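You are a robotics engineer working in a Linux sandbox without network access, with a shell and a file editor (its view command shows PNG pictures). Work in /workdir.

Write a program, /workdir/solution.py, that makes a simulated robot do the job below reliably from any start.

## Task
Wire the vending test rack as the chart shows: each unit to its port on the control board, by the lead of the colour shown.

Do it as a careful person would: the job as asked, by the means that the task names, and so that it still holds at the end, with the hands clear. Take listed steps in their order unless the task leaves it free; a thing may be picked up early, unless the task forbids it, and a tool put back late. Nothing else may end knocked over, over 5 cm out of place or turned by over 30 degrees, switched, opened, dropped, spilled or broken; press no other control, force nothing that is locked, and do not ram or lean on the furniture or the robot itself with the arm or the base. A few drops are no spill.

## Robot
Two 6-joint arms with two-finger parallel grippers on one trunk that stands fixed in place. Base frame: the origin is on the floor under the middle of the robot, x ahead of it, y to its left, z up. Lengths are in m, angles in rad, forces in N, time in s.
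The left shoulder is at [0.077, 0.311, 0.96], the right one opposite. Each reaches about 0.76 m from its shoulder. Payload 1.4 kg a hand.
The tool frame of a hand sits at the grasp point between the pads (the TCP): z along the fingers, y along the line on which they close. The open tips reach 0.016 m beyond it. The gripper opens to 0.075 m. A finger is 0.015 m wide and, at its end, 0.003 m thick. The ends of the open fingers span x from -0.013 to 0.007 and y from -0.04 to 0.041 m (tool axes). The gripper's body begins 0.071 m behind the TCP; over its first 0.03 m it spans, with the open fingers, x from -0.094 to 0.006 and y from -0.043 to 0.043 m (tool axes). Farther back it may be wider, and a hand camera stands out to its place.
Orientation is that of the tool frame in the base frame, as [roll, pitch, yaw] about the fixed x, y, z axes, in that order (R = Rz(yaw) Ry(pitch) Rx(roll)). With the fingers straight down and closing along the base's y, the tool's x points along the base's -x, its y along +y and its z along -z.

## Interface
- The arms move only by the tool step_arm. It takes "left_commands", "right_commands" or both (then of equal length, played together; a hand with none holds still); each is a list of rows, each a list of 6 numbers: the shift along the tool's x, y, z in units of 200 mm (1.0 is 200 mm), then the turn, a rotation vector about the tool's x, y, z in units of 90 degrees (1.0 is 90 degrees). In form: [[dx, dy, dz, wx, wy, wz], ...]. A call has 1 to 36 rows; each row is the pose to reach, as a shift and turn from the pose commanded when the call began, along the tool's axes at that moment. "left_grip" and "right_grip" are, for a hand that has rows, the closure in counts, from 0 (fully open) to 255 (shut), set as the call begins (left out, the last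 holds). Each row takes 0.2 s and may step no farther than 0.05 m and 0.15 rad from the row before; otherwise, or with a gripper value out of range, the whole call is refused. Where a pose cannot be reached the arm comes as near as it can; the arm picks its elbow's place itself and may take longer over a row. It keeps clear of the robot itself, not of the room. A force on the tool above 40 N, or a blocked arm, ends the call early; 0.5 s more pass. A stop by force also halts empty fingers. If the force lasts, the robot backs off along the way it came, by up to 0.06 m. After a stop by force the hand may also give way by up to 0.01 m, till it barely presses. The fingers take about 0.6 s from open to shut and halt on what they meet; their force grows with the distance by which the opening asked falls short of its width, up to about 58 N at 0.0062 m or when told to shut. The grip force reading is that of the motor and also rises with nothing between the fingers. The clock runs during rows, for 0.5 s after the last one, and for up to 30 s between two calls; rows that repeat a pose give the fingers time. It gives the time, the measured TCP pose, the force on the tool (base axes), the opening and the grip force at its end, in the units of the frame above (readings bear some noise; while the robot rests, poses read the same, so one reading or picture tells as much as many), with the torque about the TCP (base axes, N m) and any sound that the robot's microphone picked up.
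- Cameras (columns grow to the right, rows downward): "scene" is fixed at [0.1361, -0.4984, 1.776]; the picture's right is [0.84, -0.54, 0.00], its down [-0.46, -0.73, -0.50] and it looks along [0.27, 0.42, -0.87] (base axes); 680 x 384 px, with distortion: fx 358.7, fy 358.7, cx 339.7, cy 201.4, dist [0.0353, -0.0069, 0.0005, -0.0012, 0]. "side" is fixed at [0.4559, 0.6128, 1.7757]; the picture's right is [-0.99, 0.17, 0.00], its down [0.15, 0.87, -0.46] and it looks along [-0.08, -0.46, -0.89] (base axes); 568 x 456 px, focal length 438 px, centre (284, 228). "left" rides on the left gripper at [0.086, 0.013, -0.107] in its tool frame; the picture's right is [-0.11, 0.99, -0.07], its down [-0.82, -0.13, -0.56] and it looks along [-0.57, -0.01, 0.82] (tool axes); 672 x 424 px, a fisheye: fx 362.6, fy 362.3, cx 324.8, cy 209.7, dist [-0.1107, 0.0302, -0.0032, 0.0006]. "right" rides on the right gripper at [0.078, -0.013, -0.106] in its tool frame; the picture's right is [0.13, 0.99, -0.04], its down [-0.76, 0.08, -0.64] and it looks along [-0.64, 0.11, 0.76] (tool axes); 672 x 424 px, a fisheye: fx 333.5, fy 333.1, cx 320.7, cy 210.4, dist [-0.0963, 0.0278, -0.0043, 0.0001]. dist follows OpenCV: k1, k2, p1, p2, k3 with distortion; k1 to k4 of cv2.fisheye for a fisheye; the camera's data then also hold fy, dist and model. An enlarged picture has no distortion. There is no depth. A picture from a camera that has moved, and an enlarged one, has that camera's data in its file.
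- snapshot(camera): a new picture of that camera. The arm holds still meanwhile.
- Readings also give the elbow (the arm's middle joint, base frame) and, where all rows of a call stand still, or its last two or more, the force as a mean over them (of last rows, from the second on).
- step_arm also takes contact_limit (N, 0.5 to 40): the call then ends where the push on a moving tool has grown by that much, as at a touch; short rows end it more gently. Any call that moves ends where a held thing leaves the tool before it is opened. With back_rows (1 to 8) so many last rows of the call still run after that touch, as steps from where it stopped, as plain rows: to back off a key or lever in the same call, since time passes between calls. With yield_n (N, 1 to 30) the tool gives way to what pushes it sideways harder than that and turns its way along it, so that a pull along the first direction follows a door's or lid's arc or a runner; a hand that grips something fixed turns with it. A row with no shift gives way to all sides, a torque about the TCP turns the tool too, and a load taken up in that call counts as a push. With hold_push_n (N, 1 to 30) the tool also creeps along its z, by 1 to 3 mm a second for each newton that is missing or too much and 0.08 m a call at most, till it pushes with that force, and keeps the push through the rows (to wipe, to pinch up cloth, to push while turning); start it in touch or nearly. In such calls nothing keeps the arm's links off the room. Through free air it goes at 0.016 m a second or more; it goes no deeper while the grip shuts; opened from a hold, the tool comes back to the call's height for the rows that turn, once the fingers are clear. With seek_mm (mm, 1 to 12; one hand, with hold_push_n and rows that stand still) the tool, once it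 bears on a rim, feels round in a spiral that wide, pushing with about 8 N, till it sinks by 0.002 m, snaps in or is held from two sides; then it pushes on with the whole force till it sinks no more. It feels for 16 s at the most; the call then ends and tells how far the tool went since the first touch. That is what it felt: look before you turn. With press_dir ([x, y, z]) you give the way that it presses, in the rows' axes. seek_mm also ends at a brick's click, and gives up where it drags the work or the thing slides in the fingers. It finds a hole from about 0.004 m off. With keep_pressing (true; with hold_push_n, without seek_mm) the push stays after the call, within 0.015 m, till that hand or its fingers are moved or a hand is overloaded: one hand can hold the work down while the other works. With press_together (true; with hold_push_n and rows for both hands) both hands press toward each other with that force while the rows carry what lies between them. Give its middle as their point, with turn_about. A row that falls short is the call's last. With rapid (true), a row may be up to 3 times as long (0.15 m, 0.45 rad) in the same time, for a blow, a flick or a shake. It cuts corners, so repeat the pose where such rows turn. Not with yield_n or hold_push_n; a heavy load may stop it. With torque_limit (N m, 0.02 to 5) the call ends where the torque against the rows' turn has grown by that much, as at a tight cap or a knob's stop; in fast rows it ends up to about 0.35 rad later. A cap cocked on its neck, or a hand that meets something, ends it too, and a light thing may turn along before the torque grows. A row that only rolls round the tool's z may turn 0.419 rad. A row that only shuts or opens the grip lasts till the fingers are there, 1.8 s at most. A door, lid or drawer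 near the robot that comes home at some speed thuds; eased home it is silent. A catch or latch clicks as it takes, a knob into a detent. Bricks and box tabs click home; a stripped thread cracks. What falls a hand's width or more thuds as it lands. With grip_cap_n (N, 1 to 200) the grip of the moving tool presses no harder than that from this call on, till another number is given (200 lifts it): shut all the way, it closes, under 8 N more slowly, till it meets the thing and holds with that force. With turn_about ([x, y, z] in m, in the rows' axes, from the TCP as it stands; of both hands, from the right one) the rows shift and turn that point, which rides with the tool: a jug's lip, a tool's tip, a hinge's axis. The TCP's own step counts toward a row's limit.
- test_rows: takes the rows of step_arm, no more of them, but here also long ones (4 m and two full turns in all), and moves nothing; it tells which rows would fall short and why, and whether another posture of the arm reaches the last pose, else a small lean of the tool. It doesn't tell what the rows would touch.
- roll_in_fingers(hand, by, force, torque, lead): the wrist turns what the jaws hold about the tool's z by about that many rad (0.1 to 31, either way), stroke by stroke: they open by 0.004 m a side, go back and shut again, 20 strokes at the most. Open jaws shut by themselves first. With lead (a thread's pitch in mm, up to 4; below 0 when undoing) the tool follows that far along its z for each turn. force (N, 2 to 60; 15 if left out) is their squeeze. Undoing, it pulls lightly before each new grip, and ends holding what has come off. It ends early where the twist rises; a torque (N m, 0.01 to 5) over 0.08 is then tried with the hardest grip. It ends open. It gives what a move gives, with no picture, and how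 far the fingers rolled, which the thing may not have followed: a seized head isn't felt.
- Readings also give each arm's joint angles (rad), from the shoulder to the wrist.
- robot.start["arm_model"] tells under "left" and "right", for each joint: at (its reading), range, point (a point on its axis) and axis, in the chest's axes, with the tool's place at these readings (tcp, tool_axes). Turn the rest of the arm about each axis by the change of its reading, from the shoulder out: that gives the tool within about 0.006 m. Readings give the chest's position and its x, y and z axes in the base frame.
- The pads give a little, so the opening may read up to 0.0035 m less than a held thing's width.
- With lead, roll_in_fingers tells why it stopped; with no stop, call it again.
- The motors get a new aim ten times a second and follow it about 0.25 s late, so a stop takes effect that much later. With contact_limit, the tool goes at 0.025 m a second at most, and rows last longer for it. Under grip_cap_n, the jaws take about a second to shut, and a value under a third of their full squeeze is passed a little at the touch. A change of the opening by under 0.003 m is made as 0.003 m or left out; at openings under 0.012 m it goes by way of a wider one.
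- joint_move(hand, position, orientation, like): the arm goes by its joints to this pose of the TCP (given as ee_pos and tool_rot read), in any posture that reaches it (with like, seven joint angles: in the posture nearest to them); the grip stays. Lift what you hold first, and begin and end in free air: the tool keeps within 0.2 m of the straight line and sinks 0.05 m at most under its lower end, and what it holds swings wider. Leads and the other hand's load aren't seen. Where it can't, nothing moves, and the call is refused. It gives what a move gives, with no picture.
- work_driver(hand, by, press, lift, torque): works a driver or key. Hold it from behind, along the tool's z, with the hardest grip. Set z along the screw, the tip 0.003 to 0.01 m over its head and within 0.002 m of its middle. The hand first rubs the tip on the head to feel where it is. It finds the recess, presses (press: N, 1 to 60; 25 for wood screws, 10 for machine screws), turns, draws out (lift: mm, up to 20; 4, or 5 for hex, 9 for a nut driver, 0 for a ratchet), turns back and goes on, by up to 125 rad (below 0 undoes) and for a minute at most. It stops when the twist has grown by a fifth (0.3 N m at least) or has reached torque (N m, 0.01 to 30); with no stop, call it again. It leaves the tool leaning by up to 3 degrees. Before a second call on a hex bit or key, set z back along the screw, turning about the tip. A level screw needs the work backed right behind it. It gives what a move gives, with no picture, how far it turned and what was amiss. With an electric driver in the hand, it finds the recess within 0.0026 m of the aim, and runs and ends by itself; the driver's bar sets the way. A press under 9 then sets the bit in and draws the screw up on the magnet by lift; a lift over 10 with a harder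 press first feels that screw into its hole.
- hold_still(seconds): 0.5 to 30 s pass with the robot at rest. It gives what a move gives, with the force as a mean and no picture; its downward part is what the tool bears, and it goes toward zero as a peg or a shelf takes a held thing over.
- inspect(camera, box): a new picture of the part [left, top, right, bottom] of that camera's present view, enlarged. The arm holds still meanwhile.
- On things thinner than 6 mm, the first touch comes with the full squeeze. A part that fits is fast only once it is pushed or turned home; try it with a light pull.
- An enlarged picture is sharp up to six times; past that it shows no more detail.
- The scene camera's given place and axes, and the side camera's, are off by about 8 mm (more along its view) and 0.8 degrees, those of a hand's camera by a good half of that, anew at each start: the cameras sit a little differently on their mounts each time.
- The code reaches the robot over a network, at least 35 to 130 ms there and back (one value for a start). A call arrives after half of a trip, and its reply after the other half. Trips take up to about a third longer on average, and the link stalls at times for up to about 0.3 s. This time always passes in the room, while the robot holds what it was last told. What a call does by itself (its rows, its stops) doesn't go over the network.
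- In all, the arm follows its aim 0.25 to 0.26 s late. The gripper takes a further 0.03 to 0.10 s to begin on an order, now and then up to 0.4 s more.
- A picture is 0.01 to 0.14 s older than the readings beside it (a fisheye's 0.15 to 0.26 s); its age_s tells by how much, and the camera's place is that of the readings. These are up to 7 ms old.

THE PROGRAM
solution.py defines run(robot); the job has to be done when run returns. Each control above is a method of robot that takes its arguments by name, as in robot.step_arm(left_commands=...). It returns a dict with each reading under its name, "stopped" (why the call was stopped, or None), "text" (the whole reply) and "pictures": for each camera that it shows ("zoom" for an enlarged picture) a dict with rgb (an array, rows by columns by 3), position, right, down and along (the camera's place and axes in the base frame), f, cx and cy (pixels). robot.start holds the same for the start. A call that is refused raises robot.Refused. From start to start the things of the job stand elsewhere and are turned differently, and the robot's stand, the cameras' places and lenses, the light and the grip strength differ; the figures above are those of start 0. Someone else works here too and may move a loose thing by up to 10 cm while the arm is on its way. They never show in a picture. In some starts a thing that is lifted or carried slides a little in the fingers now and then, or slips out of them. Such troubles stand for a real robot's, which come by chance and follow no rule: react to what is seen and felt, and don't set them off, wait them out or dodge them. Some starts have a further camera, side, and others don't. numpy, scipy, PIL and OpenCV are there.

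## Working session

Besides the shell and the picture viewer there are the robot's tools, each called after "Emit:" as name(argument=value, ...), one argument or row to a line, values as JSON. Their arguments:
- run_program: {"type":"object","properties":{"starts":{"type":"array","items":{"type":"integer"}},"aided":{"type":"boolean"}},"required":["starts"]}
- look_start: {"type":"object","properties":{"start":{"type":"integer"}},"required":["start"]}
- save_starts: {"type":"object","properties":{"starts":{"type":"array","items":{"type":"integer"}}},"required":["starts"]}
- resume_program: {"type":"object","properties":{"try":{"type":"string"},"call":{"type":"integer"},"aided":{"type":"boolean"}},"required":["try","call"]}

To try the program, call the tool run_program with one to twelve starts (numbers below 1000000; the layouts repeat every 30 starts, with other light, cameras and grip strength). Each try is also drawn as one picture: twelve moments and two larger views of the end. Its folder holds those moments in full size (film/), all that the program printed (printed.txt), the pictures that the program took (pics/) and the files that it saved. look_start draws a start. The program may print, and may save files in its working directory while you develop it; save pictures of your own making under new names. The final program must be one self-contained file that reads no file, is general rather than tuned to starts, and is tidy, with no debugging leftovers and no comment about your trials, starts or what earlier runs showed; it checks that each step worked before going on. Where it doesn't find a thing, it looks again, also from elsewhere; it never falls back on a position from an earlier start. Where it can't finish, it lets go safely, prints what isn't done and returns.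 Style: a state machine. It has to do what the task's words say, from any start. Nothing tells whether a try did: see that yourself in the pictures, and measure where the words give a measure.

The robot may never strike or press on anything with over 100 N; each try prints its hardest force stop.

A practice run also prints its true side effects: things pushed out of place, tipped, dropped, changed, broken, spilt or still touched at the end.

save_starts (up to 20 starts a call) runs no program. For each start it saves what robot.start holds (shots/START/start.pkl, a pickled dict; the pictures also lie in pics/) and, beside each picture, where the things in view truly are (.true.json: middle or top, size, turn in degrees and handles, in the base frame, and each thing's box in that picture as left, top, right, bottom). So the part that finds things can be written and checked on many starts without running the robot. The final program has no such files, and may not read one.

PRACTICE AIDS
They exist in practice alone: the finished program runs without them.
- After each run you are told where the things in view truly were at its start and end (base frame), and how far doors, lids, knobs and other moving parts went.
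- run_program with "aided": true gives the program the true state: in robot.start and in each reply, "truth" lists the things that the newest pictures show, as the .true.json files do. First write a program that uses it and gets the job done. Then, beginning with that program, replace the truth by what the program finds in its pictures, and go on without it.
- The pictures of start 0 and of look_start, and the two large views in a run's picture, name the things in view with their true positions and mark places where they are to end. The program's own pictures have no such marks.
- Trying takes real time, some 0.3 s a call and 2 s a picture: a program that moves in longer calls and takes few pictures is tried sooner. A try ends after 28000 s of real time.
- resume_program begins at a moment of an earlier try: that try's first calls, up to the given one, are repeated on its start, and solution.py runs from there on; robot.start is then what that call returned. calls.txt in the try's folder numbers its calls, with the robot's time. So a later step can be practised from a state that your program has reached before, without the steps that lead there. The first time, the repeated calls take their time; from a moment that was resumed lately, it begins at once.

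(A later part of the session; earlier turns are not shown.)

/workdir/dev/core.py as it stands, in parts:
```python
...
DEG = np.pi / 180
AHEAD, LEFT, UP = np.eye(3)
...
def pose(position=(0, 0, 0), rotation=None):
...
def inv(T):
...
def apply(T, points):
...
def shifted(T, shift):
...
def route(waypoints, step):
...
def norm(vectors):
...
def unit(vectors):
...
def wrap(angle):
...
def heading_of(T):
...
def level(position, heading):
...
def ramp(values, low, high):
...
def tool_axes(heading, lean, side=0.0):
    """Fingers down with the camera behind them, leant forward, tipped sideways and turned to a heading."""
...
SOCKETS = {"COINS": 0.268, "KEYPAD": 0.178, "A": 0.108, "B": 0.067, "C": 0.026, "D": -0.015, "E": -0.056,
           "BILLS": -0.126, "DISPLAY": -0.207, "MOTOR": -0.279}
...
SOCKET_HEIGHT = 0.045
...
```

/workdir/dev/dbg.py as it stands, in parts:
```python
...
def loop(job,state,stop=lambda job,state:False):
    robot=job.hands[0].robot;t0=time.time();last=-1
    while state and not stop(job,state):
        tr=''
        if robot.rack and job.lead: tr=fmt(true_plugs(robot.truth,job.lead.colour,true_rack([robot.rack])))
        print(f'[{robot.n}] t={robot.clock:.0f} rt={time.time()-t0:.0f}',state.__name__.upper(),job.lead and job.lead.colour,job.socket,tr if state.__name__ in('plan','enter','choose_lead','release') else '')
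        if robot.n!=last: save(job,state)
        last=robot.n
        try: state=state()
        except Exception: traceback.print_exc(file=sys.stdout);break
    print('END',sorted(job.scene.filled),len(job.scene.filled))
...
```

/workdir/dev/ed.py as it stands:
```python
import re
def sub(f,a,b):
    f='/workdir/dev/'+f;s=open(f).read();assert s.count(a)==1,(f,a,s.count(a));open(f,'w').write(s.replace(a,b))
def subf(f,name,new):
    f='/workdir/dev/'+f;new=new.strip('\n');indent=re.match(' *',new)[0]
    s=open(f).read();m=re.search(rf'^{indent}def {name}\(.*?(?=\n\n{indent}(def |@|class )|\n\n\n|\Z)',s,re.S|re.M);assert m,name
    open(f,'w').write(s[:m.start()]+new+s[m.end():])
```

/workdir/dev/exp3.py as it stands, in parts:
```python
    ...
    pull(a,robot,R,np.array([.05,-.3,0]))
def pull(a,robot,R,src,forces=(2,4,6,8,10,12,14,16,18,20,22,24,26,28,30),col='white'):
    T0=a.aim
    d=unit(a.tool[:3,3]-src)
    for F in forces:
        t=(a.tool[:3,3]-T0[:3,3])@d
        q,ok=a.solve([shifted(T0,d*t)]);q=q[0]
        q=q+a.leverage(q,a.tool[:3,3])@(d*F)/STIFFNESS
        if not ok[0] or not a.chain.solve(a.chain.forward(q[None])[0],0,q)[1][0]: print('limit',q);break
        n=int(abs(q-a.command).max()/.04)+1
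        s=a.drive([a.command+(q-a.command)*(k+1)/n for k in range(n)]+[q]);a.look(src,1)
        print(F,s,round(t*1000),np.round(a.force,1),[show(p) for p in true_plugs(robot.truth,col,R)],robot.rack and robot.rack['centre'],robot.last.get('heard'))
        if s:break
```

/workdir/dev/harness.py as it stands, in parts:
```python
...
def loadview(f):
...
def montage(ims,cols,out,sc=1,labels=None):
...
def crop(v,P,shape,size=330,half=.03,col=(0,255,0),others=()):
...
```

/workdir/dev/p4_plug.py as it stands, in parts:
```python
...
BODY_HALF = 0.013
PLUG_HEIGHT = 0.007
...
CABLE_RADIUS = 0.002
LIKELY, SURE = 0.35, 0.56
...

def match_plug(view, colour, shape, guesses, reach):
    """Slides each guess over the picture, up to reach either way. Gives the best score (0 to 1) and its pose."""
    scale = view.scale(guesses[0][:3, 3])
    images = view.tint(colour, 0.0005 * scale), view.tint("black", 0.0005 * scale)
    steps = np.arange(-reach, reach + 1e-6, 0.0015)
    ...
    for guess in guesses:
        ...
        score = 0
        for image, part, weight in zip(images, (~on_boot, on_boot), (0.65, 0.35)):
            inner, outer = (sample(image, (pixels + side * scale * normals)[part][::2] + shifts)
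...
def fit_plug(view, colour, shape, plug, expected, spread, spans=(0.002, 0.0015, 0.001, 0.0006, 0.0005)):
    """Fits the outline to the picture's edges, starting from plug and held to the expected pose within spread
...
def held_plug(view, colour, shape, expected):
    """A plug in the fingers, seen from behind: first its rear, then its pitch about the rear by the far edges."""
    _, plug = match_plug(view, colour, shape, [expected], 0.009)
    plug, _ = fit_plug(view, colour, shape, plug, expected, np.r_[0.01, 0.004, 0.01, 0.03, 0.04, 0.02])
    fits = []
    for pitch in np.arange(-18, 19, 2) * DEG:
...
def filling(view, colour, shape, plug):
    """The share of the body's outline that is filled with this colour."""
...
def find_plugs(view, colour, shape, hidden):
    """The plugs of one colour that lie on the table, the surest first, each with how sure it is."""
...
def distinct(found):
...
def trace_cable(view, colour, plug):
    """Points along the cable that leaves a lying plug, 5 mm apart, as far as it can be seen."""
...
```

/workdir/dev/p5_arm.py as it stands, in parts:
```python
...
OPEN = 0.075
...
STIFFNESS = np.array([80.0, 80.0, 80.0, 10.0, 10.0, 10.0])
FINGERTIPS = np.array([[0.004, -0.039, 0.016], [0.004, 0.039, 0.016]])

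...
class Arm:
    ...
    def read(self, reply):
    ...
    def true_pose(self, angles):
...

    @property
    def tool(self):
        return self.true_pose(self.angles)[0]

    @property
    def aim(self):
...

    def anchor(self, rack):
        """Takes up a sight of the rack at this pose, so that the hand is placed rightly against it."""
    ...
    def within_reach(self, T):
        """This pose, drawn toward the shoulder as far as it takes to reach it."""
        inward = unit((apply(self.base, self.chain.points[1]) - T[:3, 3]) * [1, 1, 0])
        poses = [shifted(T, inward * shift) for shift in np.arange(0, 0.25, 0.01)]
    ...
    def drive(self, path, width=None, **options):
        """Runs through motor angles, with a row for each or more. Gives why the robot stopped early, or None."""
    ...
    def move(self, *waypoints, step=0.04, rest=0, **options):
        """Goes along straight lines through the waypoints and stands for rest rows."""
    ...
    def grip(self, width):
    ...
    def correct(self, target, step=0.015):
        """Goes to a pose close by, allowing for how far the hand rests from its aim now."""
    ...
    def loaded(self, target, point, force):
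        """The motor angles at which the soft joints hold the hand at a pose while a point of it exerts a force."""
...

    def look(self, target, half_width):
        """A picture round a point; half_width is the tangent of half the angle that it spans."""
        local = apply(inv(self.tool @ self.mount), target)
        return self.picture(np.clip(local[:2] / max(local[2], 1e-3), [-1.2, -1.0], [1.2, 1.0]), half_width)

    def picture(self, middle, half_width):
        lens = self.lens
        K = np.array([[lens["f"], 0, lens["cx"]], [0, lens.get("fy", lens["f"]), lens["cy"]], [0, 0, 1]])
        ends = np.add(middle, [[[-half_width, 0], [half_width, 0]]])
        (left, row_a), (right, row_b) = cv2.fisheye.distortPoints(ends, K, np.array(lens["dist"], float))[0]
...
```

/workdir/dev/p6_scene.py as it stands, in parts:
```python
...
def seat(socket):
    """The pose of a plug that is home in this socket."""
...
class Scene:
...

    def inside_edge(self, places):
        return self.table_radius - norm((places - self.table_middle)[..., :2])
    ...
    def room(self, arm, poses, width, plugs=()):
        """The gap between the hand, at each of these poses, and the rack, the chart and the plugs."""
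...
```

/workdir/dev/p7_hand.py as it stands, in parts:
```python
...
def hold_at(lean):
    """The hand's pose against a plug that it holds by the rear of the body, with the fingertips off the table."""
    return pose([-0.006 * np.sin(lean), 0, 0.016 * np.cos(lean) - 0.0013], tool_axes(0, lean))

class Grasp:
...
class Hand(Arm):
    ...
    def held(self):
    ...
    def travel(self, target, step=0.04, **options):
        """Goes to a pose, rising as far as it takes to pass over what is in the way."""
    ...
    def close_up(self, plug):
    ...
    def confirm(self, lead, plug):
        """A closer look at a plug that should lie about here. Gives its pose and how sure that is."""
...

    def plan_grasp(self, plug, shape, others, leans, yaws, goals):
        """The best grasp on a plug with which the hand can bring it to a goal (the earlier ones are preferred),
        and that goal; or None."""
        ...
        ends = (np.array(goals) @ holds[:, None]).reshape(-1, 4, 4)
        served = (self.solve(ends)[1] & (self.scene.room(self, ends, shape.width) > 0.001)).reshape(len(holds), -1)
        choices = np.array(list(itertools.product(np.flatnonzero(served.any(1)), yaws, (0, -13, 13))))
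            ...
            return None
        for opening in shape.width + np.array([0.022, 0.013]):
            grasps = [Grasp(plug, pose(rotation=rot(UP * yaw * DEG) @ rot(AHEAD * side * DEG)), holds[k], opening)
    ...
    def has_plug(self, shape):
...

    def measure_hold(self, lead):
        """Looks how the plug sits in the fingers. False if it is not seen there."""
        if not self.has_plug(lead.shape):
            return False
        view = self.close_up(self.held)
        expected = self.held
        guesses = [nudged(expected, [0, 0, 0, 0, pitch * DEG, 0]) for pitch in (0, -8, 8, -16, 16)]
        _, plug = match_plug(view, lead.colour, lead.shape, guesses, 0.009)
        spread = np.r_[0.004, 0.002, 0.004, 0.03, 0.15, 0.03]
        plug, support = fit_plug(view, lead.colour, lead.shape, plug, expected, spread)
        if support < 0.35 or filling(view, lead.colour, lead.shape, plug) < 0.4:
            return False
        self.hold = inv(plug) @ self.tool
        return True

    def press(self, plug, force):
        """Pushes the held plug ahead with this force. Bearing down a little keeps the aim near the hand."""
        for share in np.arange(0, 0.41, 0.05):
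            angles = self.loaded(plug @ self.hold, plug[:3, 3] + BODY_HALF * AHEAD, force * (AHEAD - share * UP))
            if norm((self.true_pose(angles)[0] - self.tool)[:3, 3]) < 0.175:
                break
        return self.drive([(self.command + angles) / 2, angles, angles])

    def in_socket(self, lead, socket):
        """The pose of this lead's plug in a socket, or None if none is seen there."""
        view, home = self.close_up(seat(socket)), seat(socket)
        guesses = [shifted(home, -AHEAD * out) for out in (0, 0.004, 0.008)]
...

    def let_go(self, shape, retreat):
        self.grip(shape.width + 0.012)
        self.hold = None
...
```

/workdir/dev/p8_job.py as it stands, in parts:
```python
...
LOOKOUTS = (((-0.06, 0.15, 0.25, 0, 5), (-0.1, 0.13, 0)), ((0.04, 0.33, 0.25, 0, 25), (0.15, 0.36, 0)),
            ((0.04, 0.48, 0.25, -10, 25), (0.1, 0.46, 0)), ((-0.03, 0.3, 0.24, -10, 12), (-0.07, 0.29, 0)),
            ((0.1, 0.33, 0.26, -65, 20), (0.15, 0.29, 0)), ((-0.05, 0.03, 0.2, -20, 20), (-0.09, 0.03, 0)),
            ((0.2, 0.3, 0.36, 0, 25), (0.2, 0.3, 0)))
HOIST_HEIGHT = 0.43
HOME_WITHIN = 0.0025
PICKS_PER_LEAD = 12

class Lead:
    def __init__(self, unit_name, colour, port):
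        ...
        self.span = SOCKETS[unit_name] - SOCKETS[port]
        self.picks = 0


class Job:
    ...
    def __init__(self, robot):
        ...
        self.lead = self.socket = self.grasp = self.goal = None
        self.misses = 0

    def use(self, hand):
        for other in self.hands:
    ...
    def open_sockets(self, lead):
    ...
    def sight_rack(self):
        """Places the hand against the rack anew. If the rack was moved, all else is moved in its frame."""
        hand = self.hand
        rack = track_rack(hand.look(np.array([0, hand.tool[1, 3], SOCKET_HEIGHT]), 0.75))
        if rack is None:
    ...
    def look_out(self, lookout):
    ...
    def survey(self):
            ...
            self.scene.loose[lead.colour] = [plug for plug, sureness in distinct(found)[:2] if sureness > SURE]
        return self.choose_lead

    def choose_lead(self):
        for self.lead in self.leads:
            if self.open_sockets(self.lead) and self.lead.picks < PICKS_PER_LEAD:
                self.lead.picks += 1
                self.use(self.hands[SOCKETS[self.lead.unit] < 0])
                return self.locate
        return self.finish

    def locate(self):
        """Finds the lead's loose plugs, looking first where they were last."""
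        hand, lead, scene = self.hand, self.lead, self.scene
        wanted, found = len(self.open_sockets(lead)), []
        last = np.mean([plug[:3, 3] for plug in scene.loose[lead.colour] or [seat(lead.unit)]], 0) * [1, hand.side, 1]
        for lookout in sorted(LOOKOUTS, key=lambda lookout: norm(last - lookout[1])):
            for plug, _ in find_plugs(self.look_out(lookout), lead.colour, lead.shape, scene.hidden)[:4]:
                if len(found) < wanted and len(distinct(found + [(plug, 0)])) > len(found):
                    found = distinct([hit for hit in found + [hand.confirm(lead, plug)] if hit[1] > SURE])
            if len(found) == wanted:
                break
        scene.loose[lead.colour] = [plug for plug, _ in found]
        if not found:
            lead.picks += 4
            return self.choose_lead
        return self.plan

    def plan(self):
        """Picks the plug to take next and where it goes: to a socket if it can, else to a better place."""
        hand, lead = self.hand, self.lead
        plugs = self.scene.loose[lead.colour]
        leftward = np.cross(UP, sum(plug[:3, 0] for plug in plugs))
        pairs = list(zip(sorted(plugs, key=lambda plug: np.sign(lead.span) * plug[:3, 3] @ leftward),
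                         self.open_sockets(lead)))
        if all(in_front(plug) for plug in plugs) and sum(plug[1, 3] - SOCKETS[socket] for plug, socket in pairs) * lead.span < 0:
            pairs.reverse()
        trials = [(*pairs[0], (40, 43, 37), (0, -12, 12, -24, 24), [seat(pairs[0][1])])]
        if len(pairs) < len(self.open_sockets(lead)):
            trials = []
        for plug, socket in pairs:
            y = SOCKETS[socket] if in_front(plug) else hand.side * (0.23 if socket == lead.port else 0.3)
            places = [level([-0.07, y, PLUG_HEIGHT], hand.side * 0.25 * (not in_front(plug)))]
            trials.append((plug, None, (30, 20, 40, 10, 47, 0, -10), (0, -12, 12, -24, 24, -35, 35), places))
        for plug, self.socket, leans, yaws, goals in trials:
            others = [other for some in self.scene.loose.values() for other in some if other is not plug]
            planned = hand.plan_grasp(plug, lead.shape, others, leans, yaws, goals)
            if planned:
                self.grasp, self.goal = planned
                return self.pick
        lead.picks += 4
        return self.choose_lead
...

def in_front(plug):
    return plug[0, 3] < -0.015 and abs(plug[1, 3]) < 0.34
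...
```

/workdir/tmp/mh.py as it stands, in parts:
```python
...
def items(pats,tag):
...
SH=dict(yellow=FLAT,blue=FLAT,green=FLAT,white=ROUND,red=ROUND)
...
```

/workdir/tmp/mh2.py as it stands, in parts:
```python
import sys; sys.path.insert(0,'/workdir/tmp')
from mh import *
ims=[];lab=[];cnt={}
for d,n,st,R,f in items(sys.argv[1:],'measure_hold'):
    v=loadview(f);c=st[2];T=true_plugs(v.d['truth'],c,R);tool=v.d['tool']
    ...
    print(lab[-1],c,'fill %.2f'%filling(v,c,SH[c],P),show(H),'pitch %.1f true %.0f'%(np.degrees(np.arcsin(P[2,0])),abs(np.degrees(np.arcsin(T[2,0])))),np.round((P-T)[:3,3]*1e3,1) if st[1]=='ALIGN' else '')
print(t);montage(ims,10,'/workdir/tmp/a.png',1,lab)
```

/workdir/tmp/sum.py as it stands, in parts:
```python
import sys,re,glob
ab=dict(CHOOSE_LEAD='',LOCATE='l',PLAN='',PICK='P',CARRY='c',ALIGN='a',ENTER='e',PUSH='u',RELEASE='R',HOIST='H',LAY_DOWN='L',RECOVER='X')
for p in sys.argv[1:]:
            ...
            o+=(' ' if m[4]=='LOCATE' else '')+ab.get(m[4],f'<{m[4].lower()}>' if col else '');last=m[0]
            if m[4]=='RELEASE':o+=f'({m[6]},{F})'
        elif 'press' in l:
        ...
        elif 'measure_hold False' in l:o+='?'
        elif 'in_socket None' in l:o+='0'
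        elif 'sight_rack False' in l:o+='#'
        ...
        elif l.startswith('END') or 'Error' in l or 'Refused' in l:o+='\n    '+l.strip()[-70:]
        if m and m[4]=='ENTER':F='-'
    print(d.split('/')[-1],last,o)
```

```bash
cd /workdir && cat > /tmp/e2.py <<'E'
import sys;sys.path.insert(0,'/workdir/dev')
from ed import *
subf('p5_arm.py','look','''
    def look(self, target, half_width):
        """A picture round a point; half_width is the tangent of half the angle that it spans."""
        local = apply(inv(self.tool @ self.mount), target)
        wanted = local[:2] / max(local[2], 1e-3)
        middle = np.clip(wanted, -CAMERA_FIELD, CAMERA_FIELD)
        off = norm(unit(np.r_[wanted, 1]) - unit(np.r_[middle, 1]))
        return self.picture(middle, max(half_width, min(half_width + off, 0.7)))
''')
sub('p5_arm.py','FINGERTIPS = ','CAMERA_FIELD = np.array([0.85, 0.62])\nFINGERTIPS = ')
sub('p4_plug.py','''    _, plug = match_plug(view, colour, shape, [expected], 0.009)
    plug, _ = fit_plug(view, colour, shape, plug, expected, np.r_[0.01, 0.004, 0.01, 0.03, 0.04, 0.02])
''','''    starts = [match_plug(view, colour, shape, [expected], 0.009, boot_share)[1] for boot_share in (0.35, 0.8)]
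    plug, _ = max((fit_plug(view, colour, shape, start, expected, np.r_[0.01, 0.004, 0.01, 0.03, 0.04, 0.02])
                   for start in starts), key=lambda fit: fit[1])
''')
sub('p4_plug.py','def match_plug(view, colour, shape, guesses, reach):','def match_plug(view, colour, shape, guesses, reach, boot_share=0.35):')
sub('p4_plug.py','(0.65, 0.35))','(1 - boot_share, boot_share))')
sub('p7_hand.py','-0.006 * np.sin(lean)','-0.016 * np.sin(lean)')
subf('p7_hand.py','measure_hold','''
    def measure_hold(self, lead):
        """Looks how the plug sits in the fingers. False if it is not seen there."""
        if not self.has_plug(lead.shape):
            return False
        view = self.close_up(self.held)
        plug, score = held_plug(view, lead.colour, lead.shape, self.held)
        if score < 0.42 or filling(view, lead.colour, lead.shape, plug) < 0.25:
            return False
        self.hold = inv(plug) @ self.tool
        return True

    def pull(self, *waypoints):
        """Draws a lead along in short stages. False as soon as it holds the hand back."""
        for stage in route([self.aim, *waypoints], 0.045):
            if self.move(stage, step=0.025) or norm((self.aim - self.tool)[:3, 3]) > 0.028:
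                return False
        return True
''')
subf('p7_hand.py','press','''
    def press(self, plug, force):
        """Pushes the held plug ahead with this force. Bearing down as well keeps the rack's ends from sliding,
        and the arm's aim near the hand."""
        least = 0.1 + 0.45 * ramp(abs(plug[1, 3]), 0.1, 0.27) if force > 9 else 0
        for share in np.arange(least, 0.61, 0.05):
            angles = self.loaded(plug @ self.hold, plug[:3, 3] + BODY_HALF * AHEAD, force * (AHEAD - share * UP))
            if norm((self.true_pose(angles)[0] - self.tool)[:3, 3]) < 0.16:
                break
        return self.drive([(self.command + angles) / 2, angles, angles])
''')
sub('p7_hand.py','''    def plan_grasp(self, plug, shape, others, leans, yaws, goals):
        """The best grasp on a plug with which''','''    def plan_grasp(self, plug, width, others, leans, yaws, goals):
        """The best grasp on a plug with which''')
sub('p7_hand.py','self.scene.room(self, ends, shape.width)','self.scene.room(self, ends, width)')
sub('p7_hand.py','for opening in shape.width + np','for opening in width + np')
sub('p7_hand.py','''    def let_go(self, shape, retreat):
        self.grip(shape.width + 0.012)''','''    def let_go(self, retreat):
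        self.grip(min(OPEN, self.width + 0.014))''')
s=open('/workdir/dev/p8_job.py').read()
s=s[:s.index('    def locate(self):')]+'''    def locate(self):
        """Finds the lead's loose plugs and their cables, looking first where they were last."""
        hand, lead, scene = self.hand, self.lead, self.scene
        wanted, found, self.cables = len(self.open_sockets(lead)), [], []
        last = np.mean([plug[:3, 3] for plug in scene.loose[lead.colour] or [seat(lead.unit)]], 0) * [1, hand.side, 1]
        for lookout in sorted(LOOKOUTS, key=lambda lookout: norm(last - lookout[1])):
            view = self.look_out(lookout)
            for hit in find_plugs(view, lead.colour, lead.shape, scene.hidden)[:4]:
                if len(found) < wanted and len(distinct(found + [hit])) > len(found):
                    hit = hit if hit[1] > SURE + 0.1 else hand.confirm(lead, hit[0])
                    if hit[1] > SURE:
                        found = distinct(found + [hit])
                        self.cables.append(trace_cable(view, lead.colour, hit[0]))
            if len(found) == wanted:
                break
        scene.loose[lead.colour] = [plug for plug, _ in found]
        if not found:
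            lead.picks += 4
            return self.choose_lead
        return self.plan

    def pairs(self):
        """The loose plugs, each with the socket that leaves the cable uncrossed, in the order of work."""
        lead, plugs, sockets = self.lead, self.scene.loose[self.lead.colour], self.open_sockets(self.lead)
        if len(plugs) < len(sockets) and in_front(plugs[0]):
            return [(plugs[0], min(sockets, key=lambda socket: abs(SOCKETS[socket] - plugs[0][1, 3])))]
        leftward = np.cross(UP, sum(plug[:3, 0] for plug in plugs))
        pairs = list(zip(sorted(plugs, key=lambda plug: np.sign(lead.span) * plug[:3, 3] @ leftward), sockets))
        short_of_unit = sum(plug[1, 3] - SOCKETS[socket] for plug, socket in pairs) * lead.span < 0
        return pairs[::-1] if short_of_unit and all(map(in_front, plugs)) else pairs

    def plan(self):
        """Picks the plug to take next and where it goes: to a socket if it can, else to a better place."""
        hand, lead, pairs = self.hand, self.lead, self.pairs()
        trials = [(*pairs[0], (40, 43, 37), (0, -12, 12, -24, 24), [seat(pairs[0][1])])]
        for turn, (plug, socket) in itertools.product((0, 180), pairs):
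            y = SOCKETS[socket] if in_front(plug) else hand.side * (0.23 if socket == lead.port else 0.3)
            heading = wrap(heading_of(plug) / 2 + np.pi) if turn else hand.side * 0.25 * (not in_front(plug))
            yaws = turn + np.array([0, -12, 12, -24, 24, -35, 35])
            trials.append((plug, None, (30, 20, 40, 10, 47, 0, -10), yaws, [level([-0.07, y, PLUG_HEIGHT], heading)]))
        for plug, self.socket, leans, yaws, goals in trials:
            planned = hand.plan_grasp(plug, lead.shape.width, self.scene.others(plug), leans, yaws, goals)
            if planned:
                self.grasp, self.goal = planned
                return self.pick
        return self.drag

    def drag(self):
        """Draws a plug that cannot be grasped where it lies into the open, by its cable."""
        hand, lead = self.hand, self.lead
        for index, cable in itertools.product(range(6, 38, 3), self.cables):
            if index + 2 >= len(cable):
                continue
            point, along = cable[index] + 0.0015 * UP, cable[index - 2] - cable[index + 2]
            heading = np.arctan2(along[1], along[0])
            if in_front(pose(cable[0])):
                goal = level(point + [-0.1 - cable[0, 0], -0.02 * hand.side, 0.01], heading / 2)
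            else:
                nearer = max(0.06, norm((cable[0] - hand.shoulder)[:2]) - 0.57)
                goal = level([point[0] - nearer, hand.side * np.clip(abs(point[1]), 0.39, 0.46), 0.012], heading / 2)
            planned = hand.plan_grasp(level(point, heading), 2 * CABLE_RADIUS, self.scene.others(None),
                                      (30, 40, 20, 46), (0, -20, 20, -40, 40), [goal])
            if planned:
                break
        else:
            lead.picks += 4
            return self.choose_lead
        self.grasp = grasp = planned[0]
        hand.travel(shifted(grasp.tool(), 0.03 * UP), width=grasp.opening)
        for height in (0.01, 0):
            hand.correct(shifted(grasp.tool(), height * UP))
        hand.grip(0)
        if not hand.pull(shifted(hand.aim, 0.025 * UP), shifted(goal @ grasp.hold, 0.015 * UP), goal @ grasp.hold):
            return self.put_back
        hand.let_go(0.05 * UP)
        return self.choose_lead

    def pick(self):
        hand, lead, grasp = self.hand, self.lead, self.grasp
        rest = [plug for plug in self.scene.loose[lead.colour] if plug is not grasp.plug]
        hand.travel(shifted(grasp.tool(), 0.045 * UP), width=grasp.opening)
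        for height in (0.018, 0):
            plug, sureness = hand.confirm(lead, grasp.plug)
            if sureness > LIKELY:
                grasp.plug = plug
            elif height:
                return self.choose_lead
            hand.correct(shifted(grasp.tool(), height * UP))
        if norm((hand.tool - grasp.tool())[:3, 3]) > 0.002:
            hand.correct(grasp.tool())
        hand.grip(0)
        hand.hold = grasp.hold
        if not hand.has_plug(lead.shape):
            hand.let_go(0.05 * UP)
            return self.choose_lead
        hand.move(shifted(hand.aim, 0.03 * UP - 0.008 * hand.held[:3, 0]), step=0.015)
        self.scene.loose[lead.colour] = rest
        self.misses = 0
        return self.carry if in_front(grasp.plug) or len(self.open_sockets(lead)) == 1 else self.hoist

    def hoist(self):
        """Lifts the lead till it hangs free, takes it round the rack's end and lands its other plug in front."""
        hand, side = self.hand, self.hand.side
        x, y = hand.held[:2, 3] * [1, side]
        lifts = [level([x - 0.03, side * (y + 0.02), 0.2], heading_of(hand.held) / 2),
                 level([min(x, 0.16), side * max(y, 0.41), HOIST_HEIGHT], 0)]
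        if not hand.pull(shifted(hand.aim, 0.1 * UP), *[hand.within_reach(T @ hold_at(40 * DEG)) for T in lifts]):
            return self.put_back
        if not hand.has_plug(self.lead.shape):
            return self.recover
        landing = side * 0.24 if self.socket else self.goal[1, 3]
        way = [(-0.04, side * 0.4, HOIST_HEIGHT), (-0.02, landing, HOIST_HEIGHT), (-0.06, landing, 0.24)]
        way = [hand.within_reach(pose(place) @ hold_at(40 * DEG)) for place in way]
        if hand.move(*way[:2], step=0.02, rest=5) or hand.move(way[2], step=0.012):
            return self.recover
        self.scene.loose[self.lead.colour] = []
        return self.carry

    def put_back(self):
        hand = self.hand
        hand.move(shifted(self.grasp.tool(), 0.07 * UP), self.grasp.tool(), step=0.02)
        hand.let_go(0.05 * UP)
        self.lead.picks = PICKS_PER_LEAD
        return self.choose_lead

    def carry(self):
        hand, shape = self.hand, self.lead.shape
        offset = -(shape.nose + 0.012) * AHEAD if self.socket else 0.03 * UP
        hand.travel(shifted(self.goal, offset + 0.015 * (UP - AHEAD)) @ hand.hold, step=0.02)
        if not hand.has_plug(shape) or self.socket and not self.sight_rack():
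            return self.recover
        hand.measure_hold(self.lead)
        hand.correct(shifted(self.goal, offset) @ hand.hold)
        return self.align if self.socket else self.lay_down

    def lay_down(self):
        hand = self.hand
        hand.correct(shifted(self.goal, 0.002 * UP) @ hand.hold)
        self.scene.loose[self.lead.colour].append(hand.held)
        hand.let_go(0.05 * UP)
        return self.choose_lead

    def recover(self):
        """Puts down what is left in the fingers, to take it anew."""
        hand = self.hand
        hand.hold = hold_at(35 * DEG)
        self.socket, self.goal = None, pose([-0.07, np.clip(hand.tool[1, 3], -0.3, 0.3), PLUG_HEIGHT])
        hand.travel(shifted(self.goal, 0.03 * UP) @ hand.hold, step=0.02)
        return self.lay_down

    def align(self):
        """Brings the plug's tip just before the socket, a little to one side or another after a miss."""
        hand, shape = self.hand, self.lead.shape
        if self.misses >= len(SEARCH) or not hand.measure_hold(self.lead) or not hand.can_insert():
            return self.recover
        self.goal = shifted(seat(self.socket), np.r_[0, SEARCH[self.misses]] + 0.0006 * UP)
        for gap in (0.007, 0.004, 0.003, 0.0025, 0.002):
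            hand.correct(shifted(self.goal, -(shape.nose + gap) * AHEAD) @ hand.hold)
            if not self.sight_rack():
                return self.recover
            if gap < 0.005 and norm((apply(hand.held, shape.tip) - self.goal[:3, 3])[1:]) < 0.0011:
                return self.enter
        return self.back_out

    def depth(self):
        """How far the held plug's nose is in its socket."""
        return apply(self.hand.held, self.lead.shape.tip)[0]

    def press(self, force):
        along = self.hand.held[0, 3] - self.goal[0, 3] + 0.002 * (force > 0)
        return self.hand.press(shifted(self.goal, along * AHEAD), force)

    def enter(self):
        hand, shape = self.hand, self.lead.shape
        hand.correct(shifted(self.goal, (0.002 - shape.nose) * AHEAD) @ hand.hold, step=0.003)
        for force in (3, 6, 9):
            self.press(force)
            if force > 3 and self.sight_rack() and self.depth() > 0.002:
                return self.push
        self.press(0)
        return self.back_out

    def back_out(self):
        hand = self.hand
        self.misses += 1
        for force in (-4, -8, -12):
            if self.depth() > 0.003:
                self.press(force)
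        hand.move(shifted(self.goal, -(self.lead.shape.nose + 0.013) * AHEAD) @ hand.hold, rest=1)
        return self.align

    def push(self):
        """Pushes harder and harder till the plug snaps in, or the rack gives way."""
        hand, nose = self.hand, self.lead.shape.nose
        for force in range(10, 27, 2):
            if "snap" in hand.heard or self.press(force) or self.depth() > nose + 0.003 + FLEX * force:
                break
        self.snapped = "snap" in hand.heard
        self.press(3)
        if not self.snapped and self.sight_rack() and self.depth() < nose - 0.002:
            return self.back_out
        self.press(-2)
        self.press(0)
        hand.let_go([-0.015, 0, 0.04])
        return self.check

    def look_at_socket(self, lead, socket):
        """The pose of the plug in this socket, or None if none is seen there from any of three places."""
        hand = self.hand
        for x, y, z, lean in SOCKET_SIGHTS:
            hand.travel(hand.within_reach(pose([x, SOCKETS[socket] + y, z], tool_axes(0, lean * DEG))), rest=1)
            plug = hand.in_socket(lead, socket) if self.sight_rack() else None
            if plug is not None:
                return plug
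        return None

    def check(self):
        """Looks whether the plug is home. One that stands out is pushed again."""
        lead, socket = self.lead, self.socket
        plug = self.look_at_socket(lead, socket)
        self.scene.filled.discard(socket)
        self.standing_out.discard(socket)
        if plug is not None and plug[0, 3] < -BODY_HALF - HOME_WITHIN:
            if lead.repushes < 3:
                lead.repushes += 1
                self.grasp = Grasp(pose(plug[:3, 3]), np.eye(4), hold_at(40 * DEG), lead.shape.width + 0.013)
                return self.regrip
            self.standing_out.add(socket)
        if plug is not None or self.snapped:
            self.scene.filled.add(socket)
        return self.choose_lead

    def regrip(self):
        hand, grasp = self.hand, self.grasp
        hand.travel(shifted(grasp.tool(), [-0.012, 0, 0.03]), width=grasp.opening)
        for height in (0.012, 0, 0):
            if not self.sight_rack():
                return self.check
            hand.correct(shifted(grasp.tool(), height * UP))
        hand.grip(0)
        if not hand.has_plug(self.lead.shape):
            hand.let_go([-0.015, 0, 0.04])
            return self.check
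        hand.hold, self.goal, self.misses = inv(grasp.plug) @ hand.tool, seat(self.socket), 0
        return self.push

    def finish(self):
        self.use(None)
        if not self.leads:
            print("Nothing is wired: the rack or its chart could not be made out.")
        for lead in self.leads:
            for socket in (lead.port, lead.unit):
                if socket not in self.scene.filled - self.standing_out:
                    print(f"Not done: the {lead.colour} lead is not home in {socket}.")


'''+s[s.index('def in_front'):]
open('/workdir/dev/p8_job.py','w').write(s)
sub('p8_job.py','HOME_WITHIN = 0.0025\n','''SEARCH = 0.0015 * np.array([(0, 0), (0, 0), (0, 1), (0, -1), (1, 0), (-1, 0)])
FLEX = 0.00022
HOME_WITHIN = 0.0018
''')
sub('p8_job.py','HOIST_HEIGHT = 0.43\n','SOCKET_SIGHTS = ((-0.035, 0, 0.13, 32), (-0.03, 0.04, 0.16, 20), (-0.045, -0.04, 0.12, 36))\nHOIST_HEIGHT = 0.43\n')
sub('p8_job.py','        self.picks = 0\n','        self.picks = self.repushes = 0\n')
sub('p8_job.py','''        self.misses = 0

    def use''','''        self.cables, self.misses, self.snapped = [], 0, False
        self.standing_out, self.reviewed = set(), set()

    def use''')
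sub('p8_job.py','np.array([0, hand.tool[1, 3], SOCKET_HEIGHT]), 0.75)','np.array([0, np.clip(hand.tool[1, 3], -0.22, 0.21), SOCKET_HEIGHT]), 0.75)')
subf('p8_job.py','choose_lead','''
    def choose_lead(self):
        """Goes on with the first lead that is not done. When none is left, every plug gets a last look."""
        for self.lead in self.leads:
            if self.open_sockets(self.lead) and self.lead.picks < PICKS_PER_LEAD:
                self.lead.picks += 1
                self.use(self.hands[SOCKETS[self.lead.unit] < 0])
                return self.locate
        for self.socket in sorted(self.scene.filled - self.reviewed, key=SOCKETS.get):
            self.lead = next(lead for lead in self.leads if self.socket in (lead.port, lead.unit))
            self.use(self.hands[SOCKETS[self.lead.unit] < 0])
            self.reviewed.add(self.socket)
            self.snapped = False
            return self.check
        return self.finish
''')
sub('p6_scene.py','    def inside_edge','''    def others(self, plug):
        return [other for plugs in self.loose.values() for other in plugs if other is not plug]

    def inside_edge''')
sub('p5_arm.py','''        inward = unit((apply(self.base, self.chain.points[1]) - T[:3, 3]) * [1, 1, 0])''','''        inward = unit((self.shoulder - T[:3, 3]) * [1, 1, 0])''')
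sub('p5_arm.py','''    def anchor(''','''    @property
    def shoulder(self):
        return apply(self.base, self.chain.points[1])

    def anchor(''')
sub('p7_hand.py','''    def pull(''','''    def can_insert(self):
        """The plug sits so that fingers, gripper and camera stay clear when it goes home."""
        return self.hold[0, 3] < -0.003 and 31 * DEG < np.arcsin(self.hold[0, 2]) < 54 * DEG

    def pull(''')
sub('dbg.py',"('plan','enter','choose_lead','release')","('plan','enter','choose_lead','check','drag','put_back')")
sub('../tmp/sum.py',"RELEASE='R'","CHECK='R',DRAG='D',PUT_BACK='T',BACK_OUT='b',REGRIP='G'")
sub('../tmp/sum.py',"m[4]=='RELEASE':o+=f'({m[6]},{F})'","m[4]=='CHECK':o+=f'({m[6][:2]},{F})' if F else '';F=''")
sub('../tmp/sum.py',"m[4]=='ENTER':F='-'","m[4] in('ENTER','REGRIP'):F='-'")
E
python3 /tmp/e2.py && sh dev/build.sh && cat > tmp/is.py <<'E'
import sys; sys.path.insert(0,'/workdir/tmp')
from mh import *
ims=[];lab=[]
for d,n,st,R,f in items(sys.argv[1:],'in_socket'):
    v=loadview(f);c=st[2];home=seat(st[3]);sh=SH[c]
    score, plug = match_plug(v, c, sh, [shifted(home, -AHEAD * out) for out in (0, 0.004, 0.008)], 0.003)
    plug, support = fit_plug(v, c, sh, plug, home, np.r_[0.01, 0.001, 1e-4, [0.02] * 3])
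    ims.append(crop(v,plug,sh,170,.028));lab.append('%s %.2f %.2f %.2f %.1f'%(st[3][:2],score,support,filling(v,c,sh,plug),plug[0,3]*1e3));lab[-1]=lab[-1].replace('0.','.')
print(' | '.join(lab))
montage(ims,10,'/workdir/tmp/a.png',1,lab)
E
python3 tmp/is.py 022; python3 tmp/mh2.py 022 | awk '{print $5,$6,$8}' | sort | head -8; ls -d runs/009*; time python3 tmp/det.py 0 1 6 8 | tail -7
```

```text
A .95 .76 .93 -13.1 | KE .77 .84 .92 -12.4 | E .96 .76 .97 -12.8 | BI .98 .78 .97 -14.8 | B .96 .89 .97 -12.8 | C .14 .08 .25 -21.4 | C .79 .81 .97 -12.5 | DI .76 .75 .93 -12.7 | D .94 .58 .95 -13.0 | MO .93 .57 .90 -15.5 | KE .81 .81 .93 -12.8 | A .96 .69 .93 -16.0 | E .94 .81 .93 -13.4 | BI .97 .76 .93 -16.2 | C .70 .71 .95 -12.1 | DI .65 .77 .95 -13.4 | D .93 .61 .95 -12.8 | MO .93 .67 .95 -13.0 | KE .88 .90 .93 -14.5 | A .95 .82 .93 -14.4 | E .87 .82 .90 -12.7 | BI .18 .31 .13 -11.8 | KE .80 .86 .95 -12.8 | BI .97 .87 .90 -14.0 | E .95 .89 .90 -13.1 | B .94 .82 .95 -13.6 | C .80 .78 .90 -12.3 | DI .69 .74 .90 -12.8 | D .93 .68 .93 -12.5
  
0.57 red 0.80
0.61 white 0.65
0.64 white 0.57
0.64 white 0.63
0.65 red 0.62
0.65 white 0.50
0.65 white 0.52
runs/009_start0
runs/009_start1
runs/009_start11
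runs/009_start12
runs/009_start14
runs/009_start15
runs/009_start2
runs/009_start22
runs/009_start4
runs/009_start6
runs/009_start8
runs/009_start9
yellow [0.53 0.76 0.9  0.96]
blue [0.85 0.86 0.91 0.93]
green [0.7  0.81 0.93 0.97]
white [0.59 0.76 0.89 0.93]
red [0.78 0.81 0.86 0.95]
0.3288848400115967 22
real	0m11.536s
user	0m11.548s
sys	0m0.353s
```

```bash
cd /workdir && cat solution.py; cat > solution.py <<'E'
import sys,time
sys.path.insert(0,'/workdir/dev')
import dbg,core
core.PICKS_PER_LEAD=7
def run(robot):
    t=time.time()
    dbg.run(robot,lambda job,state:time.time()-t>1500)
E
python3 -m pyflakes dev/core.py 2>&1 | head
```

```text
import sys; sys.path.insert(0,'/workdir/dev')
from dbg import run
python3.13: No module named pyflakes
```

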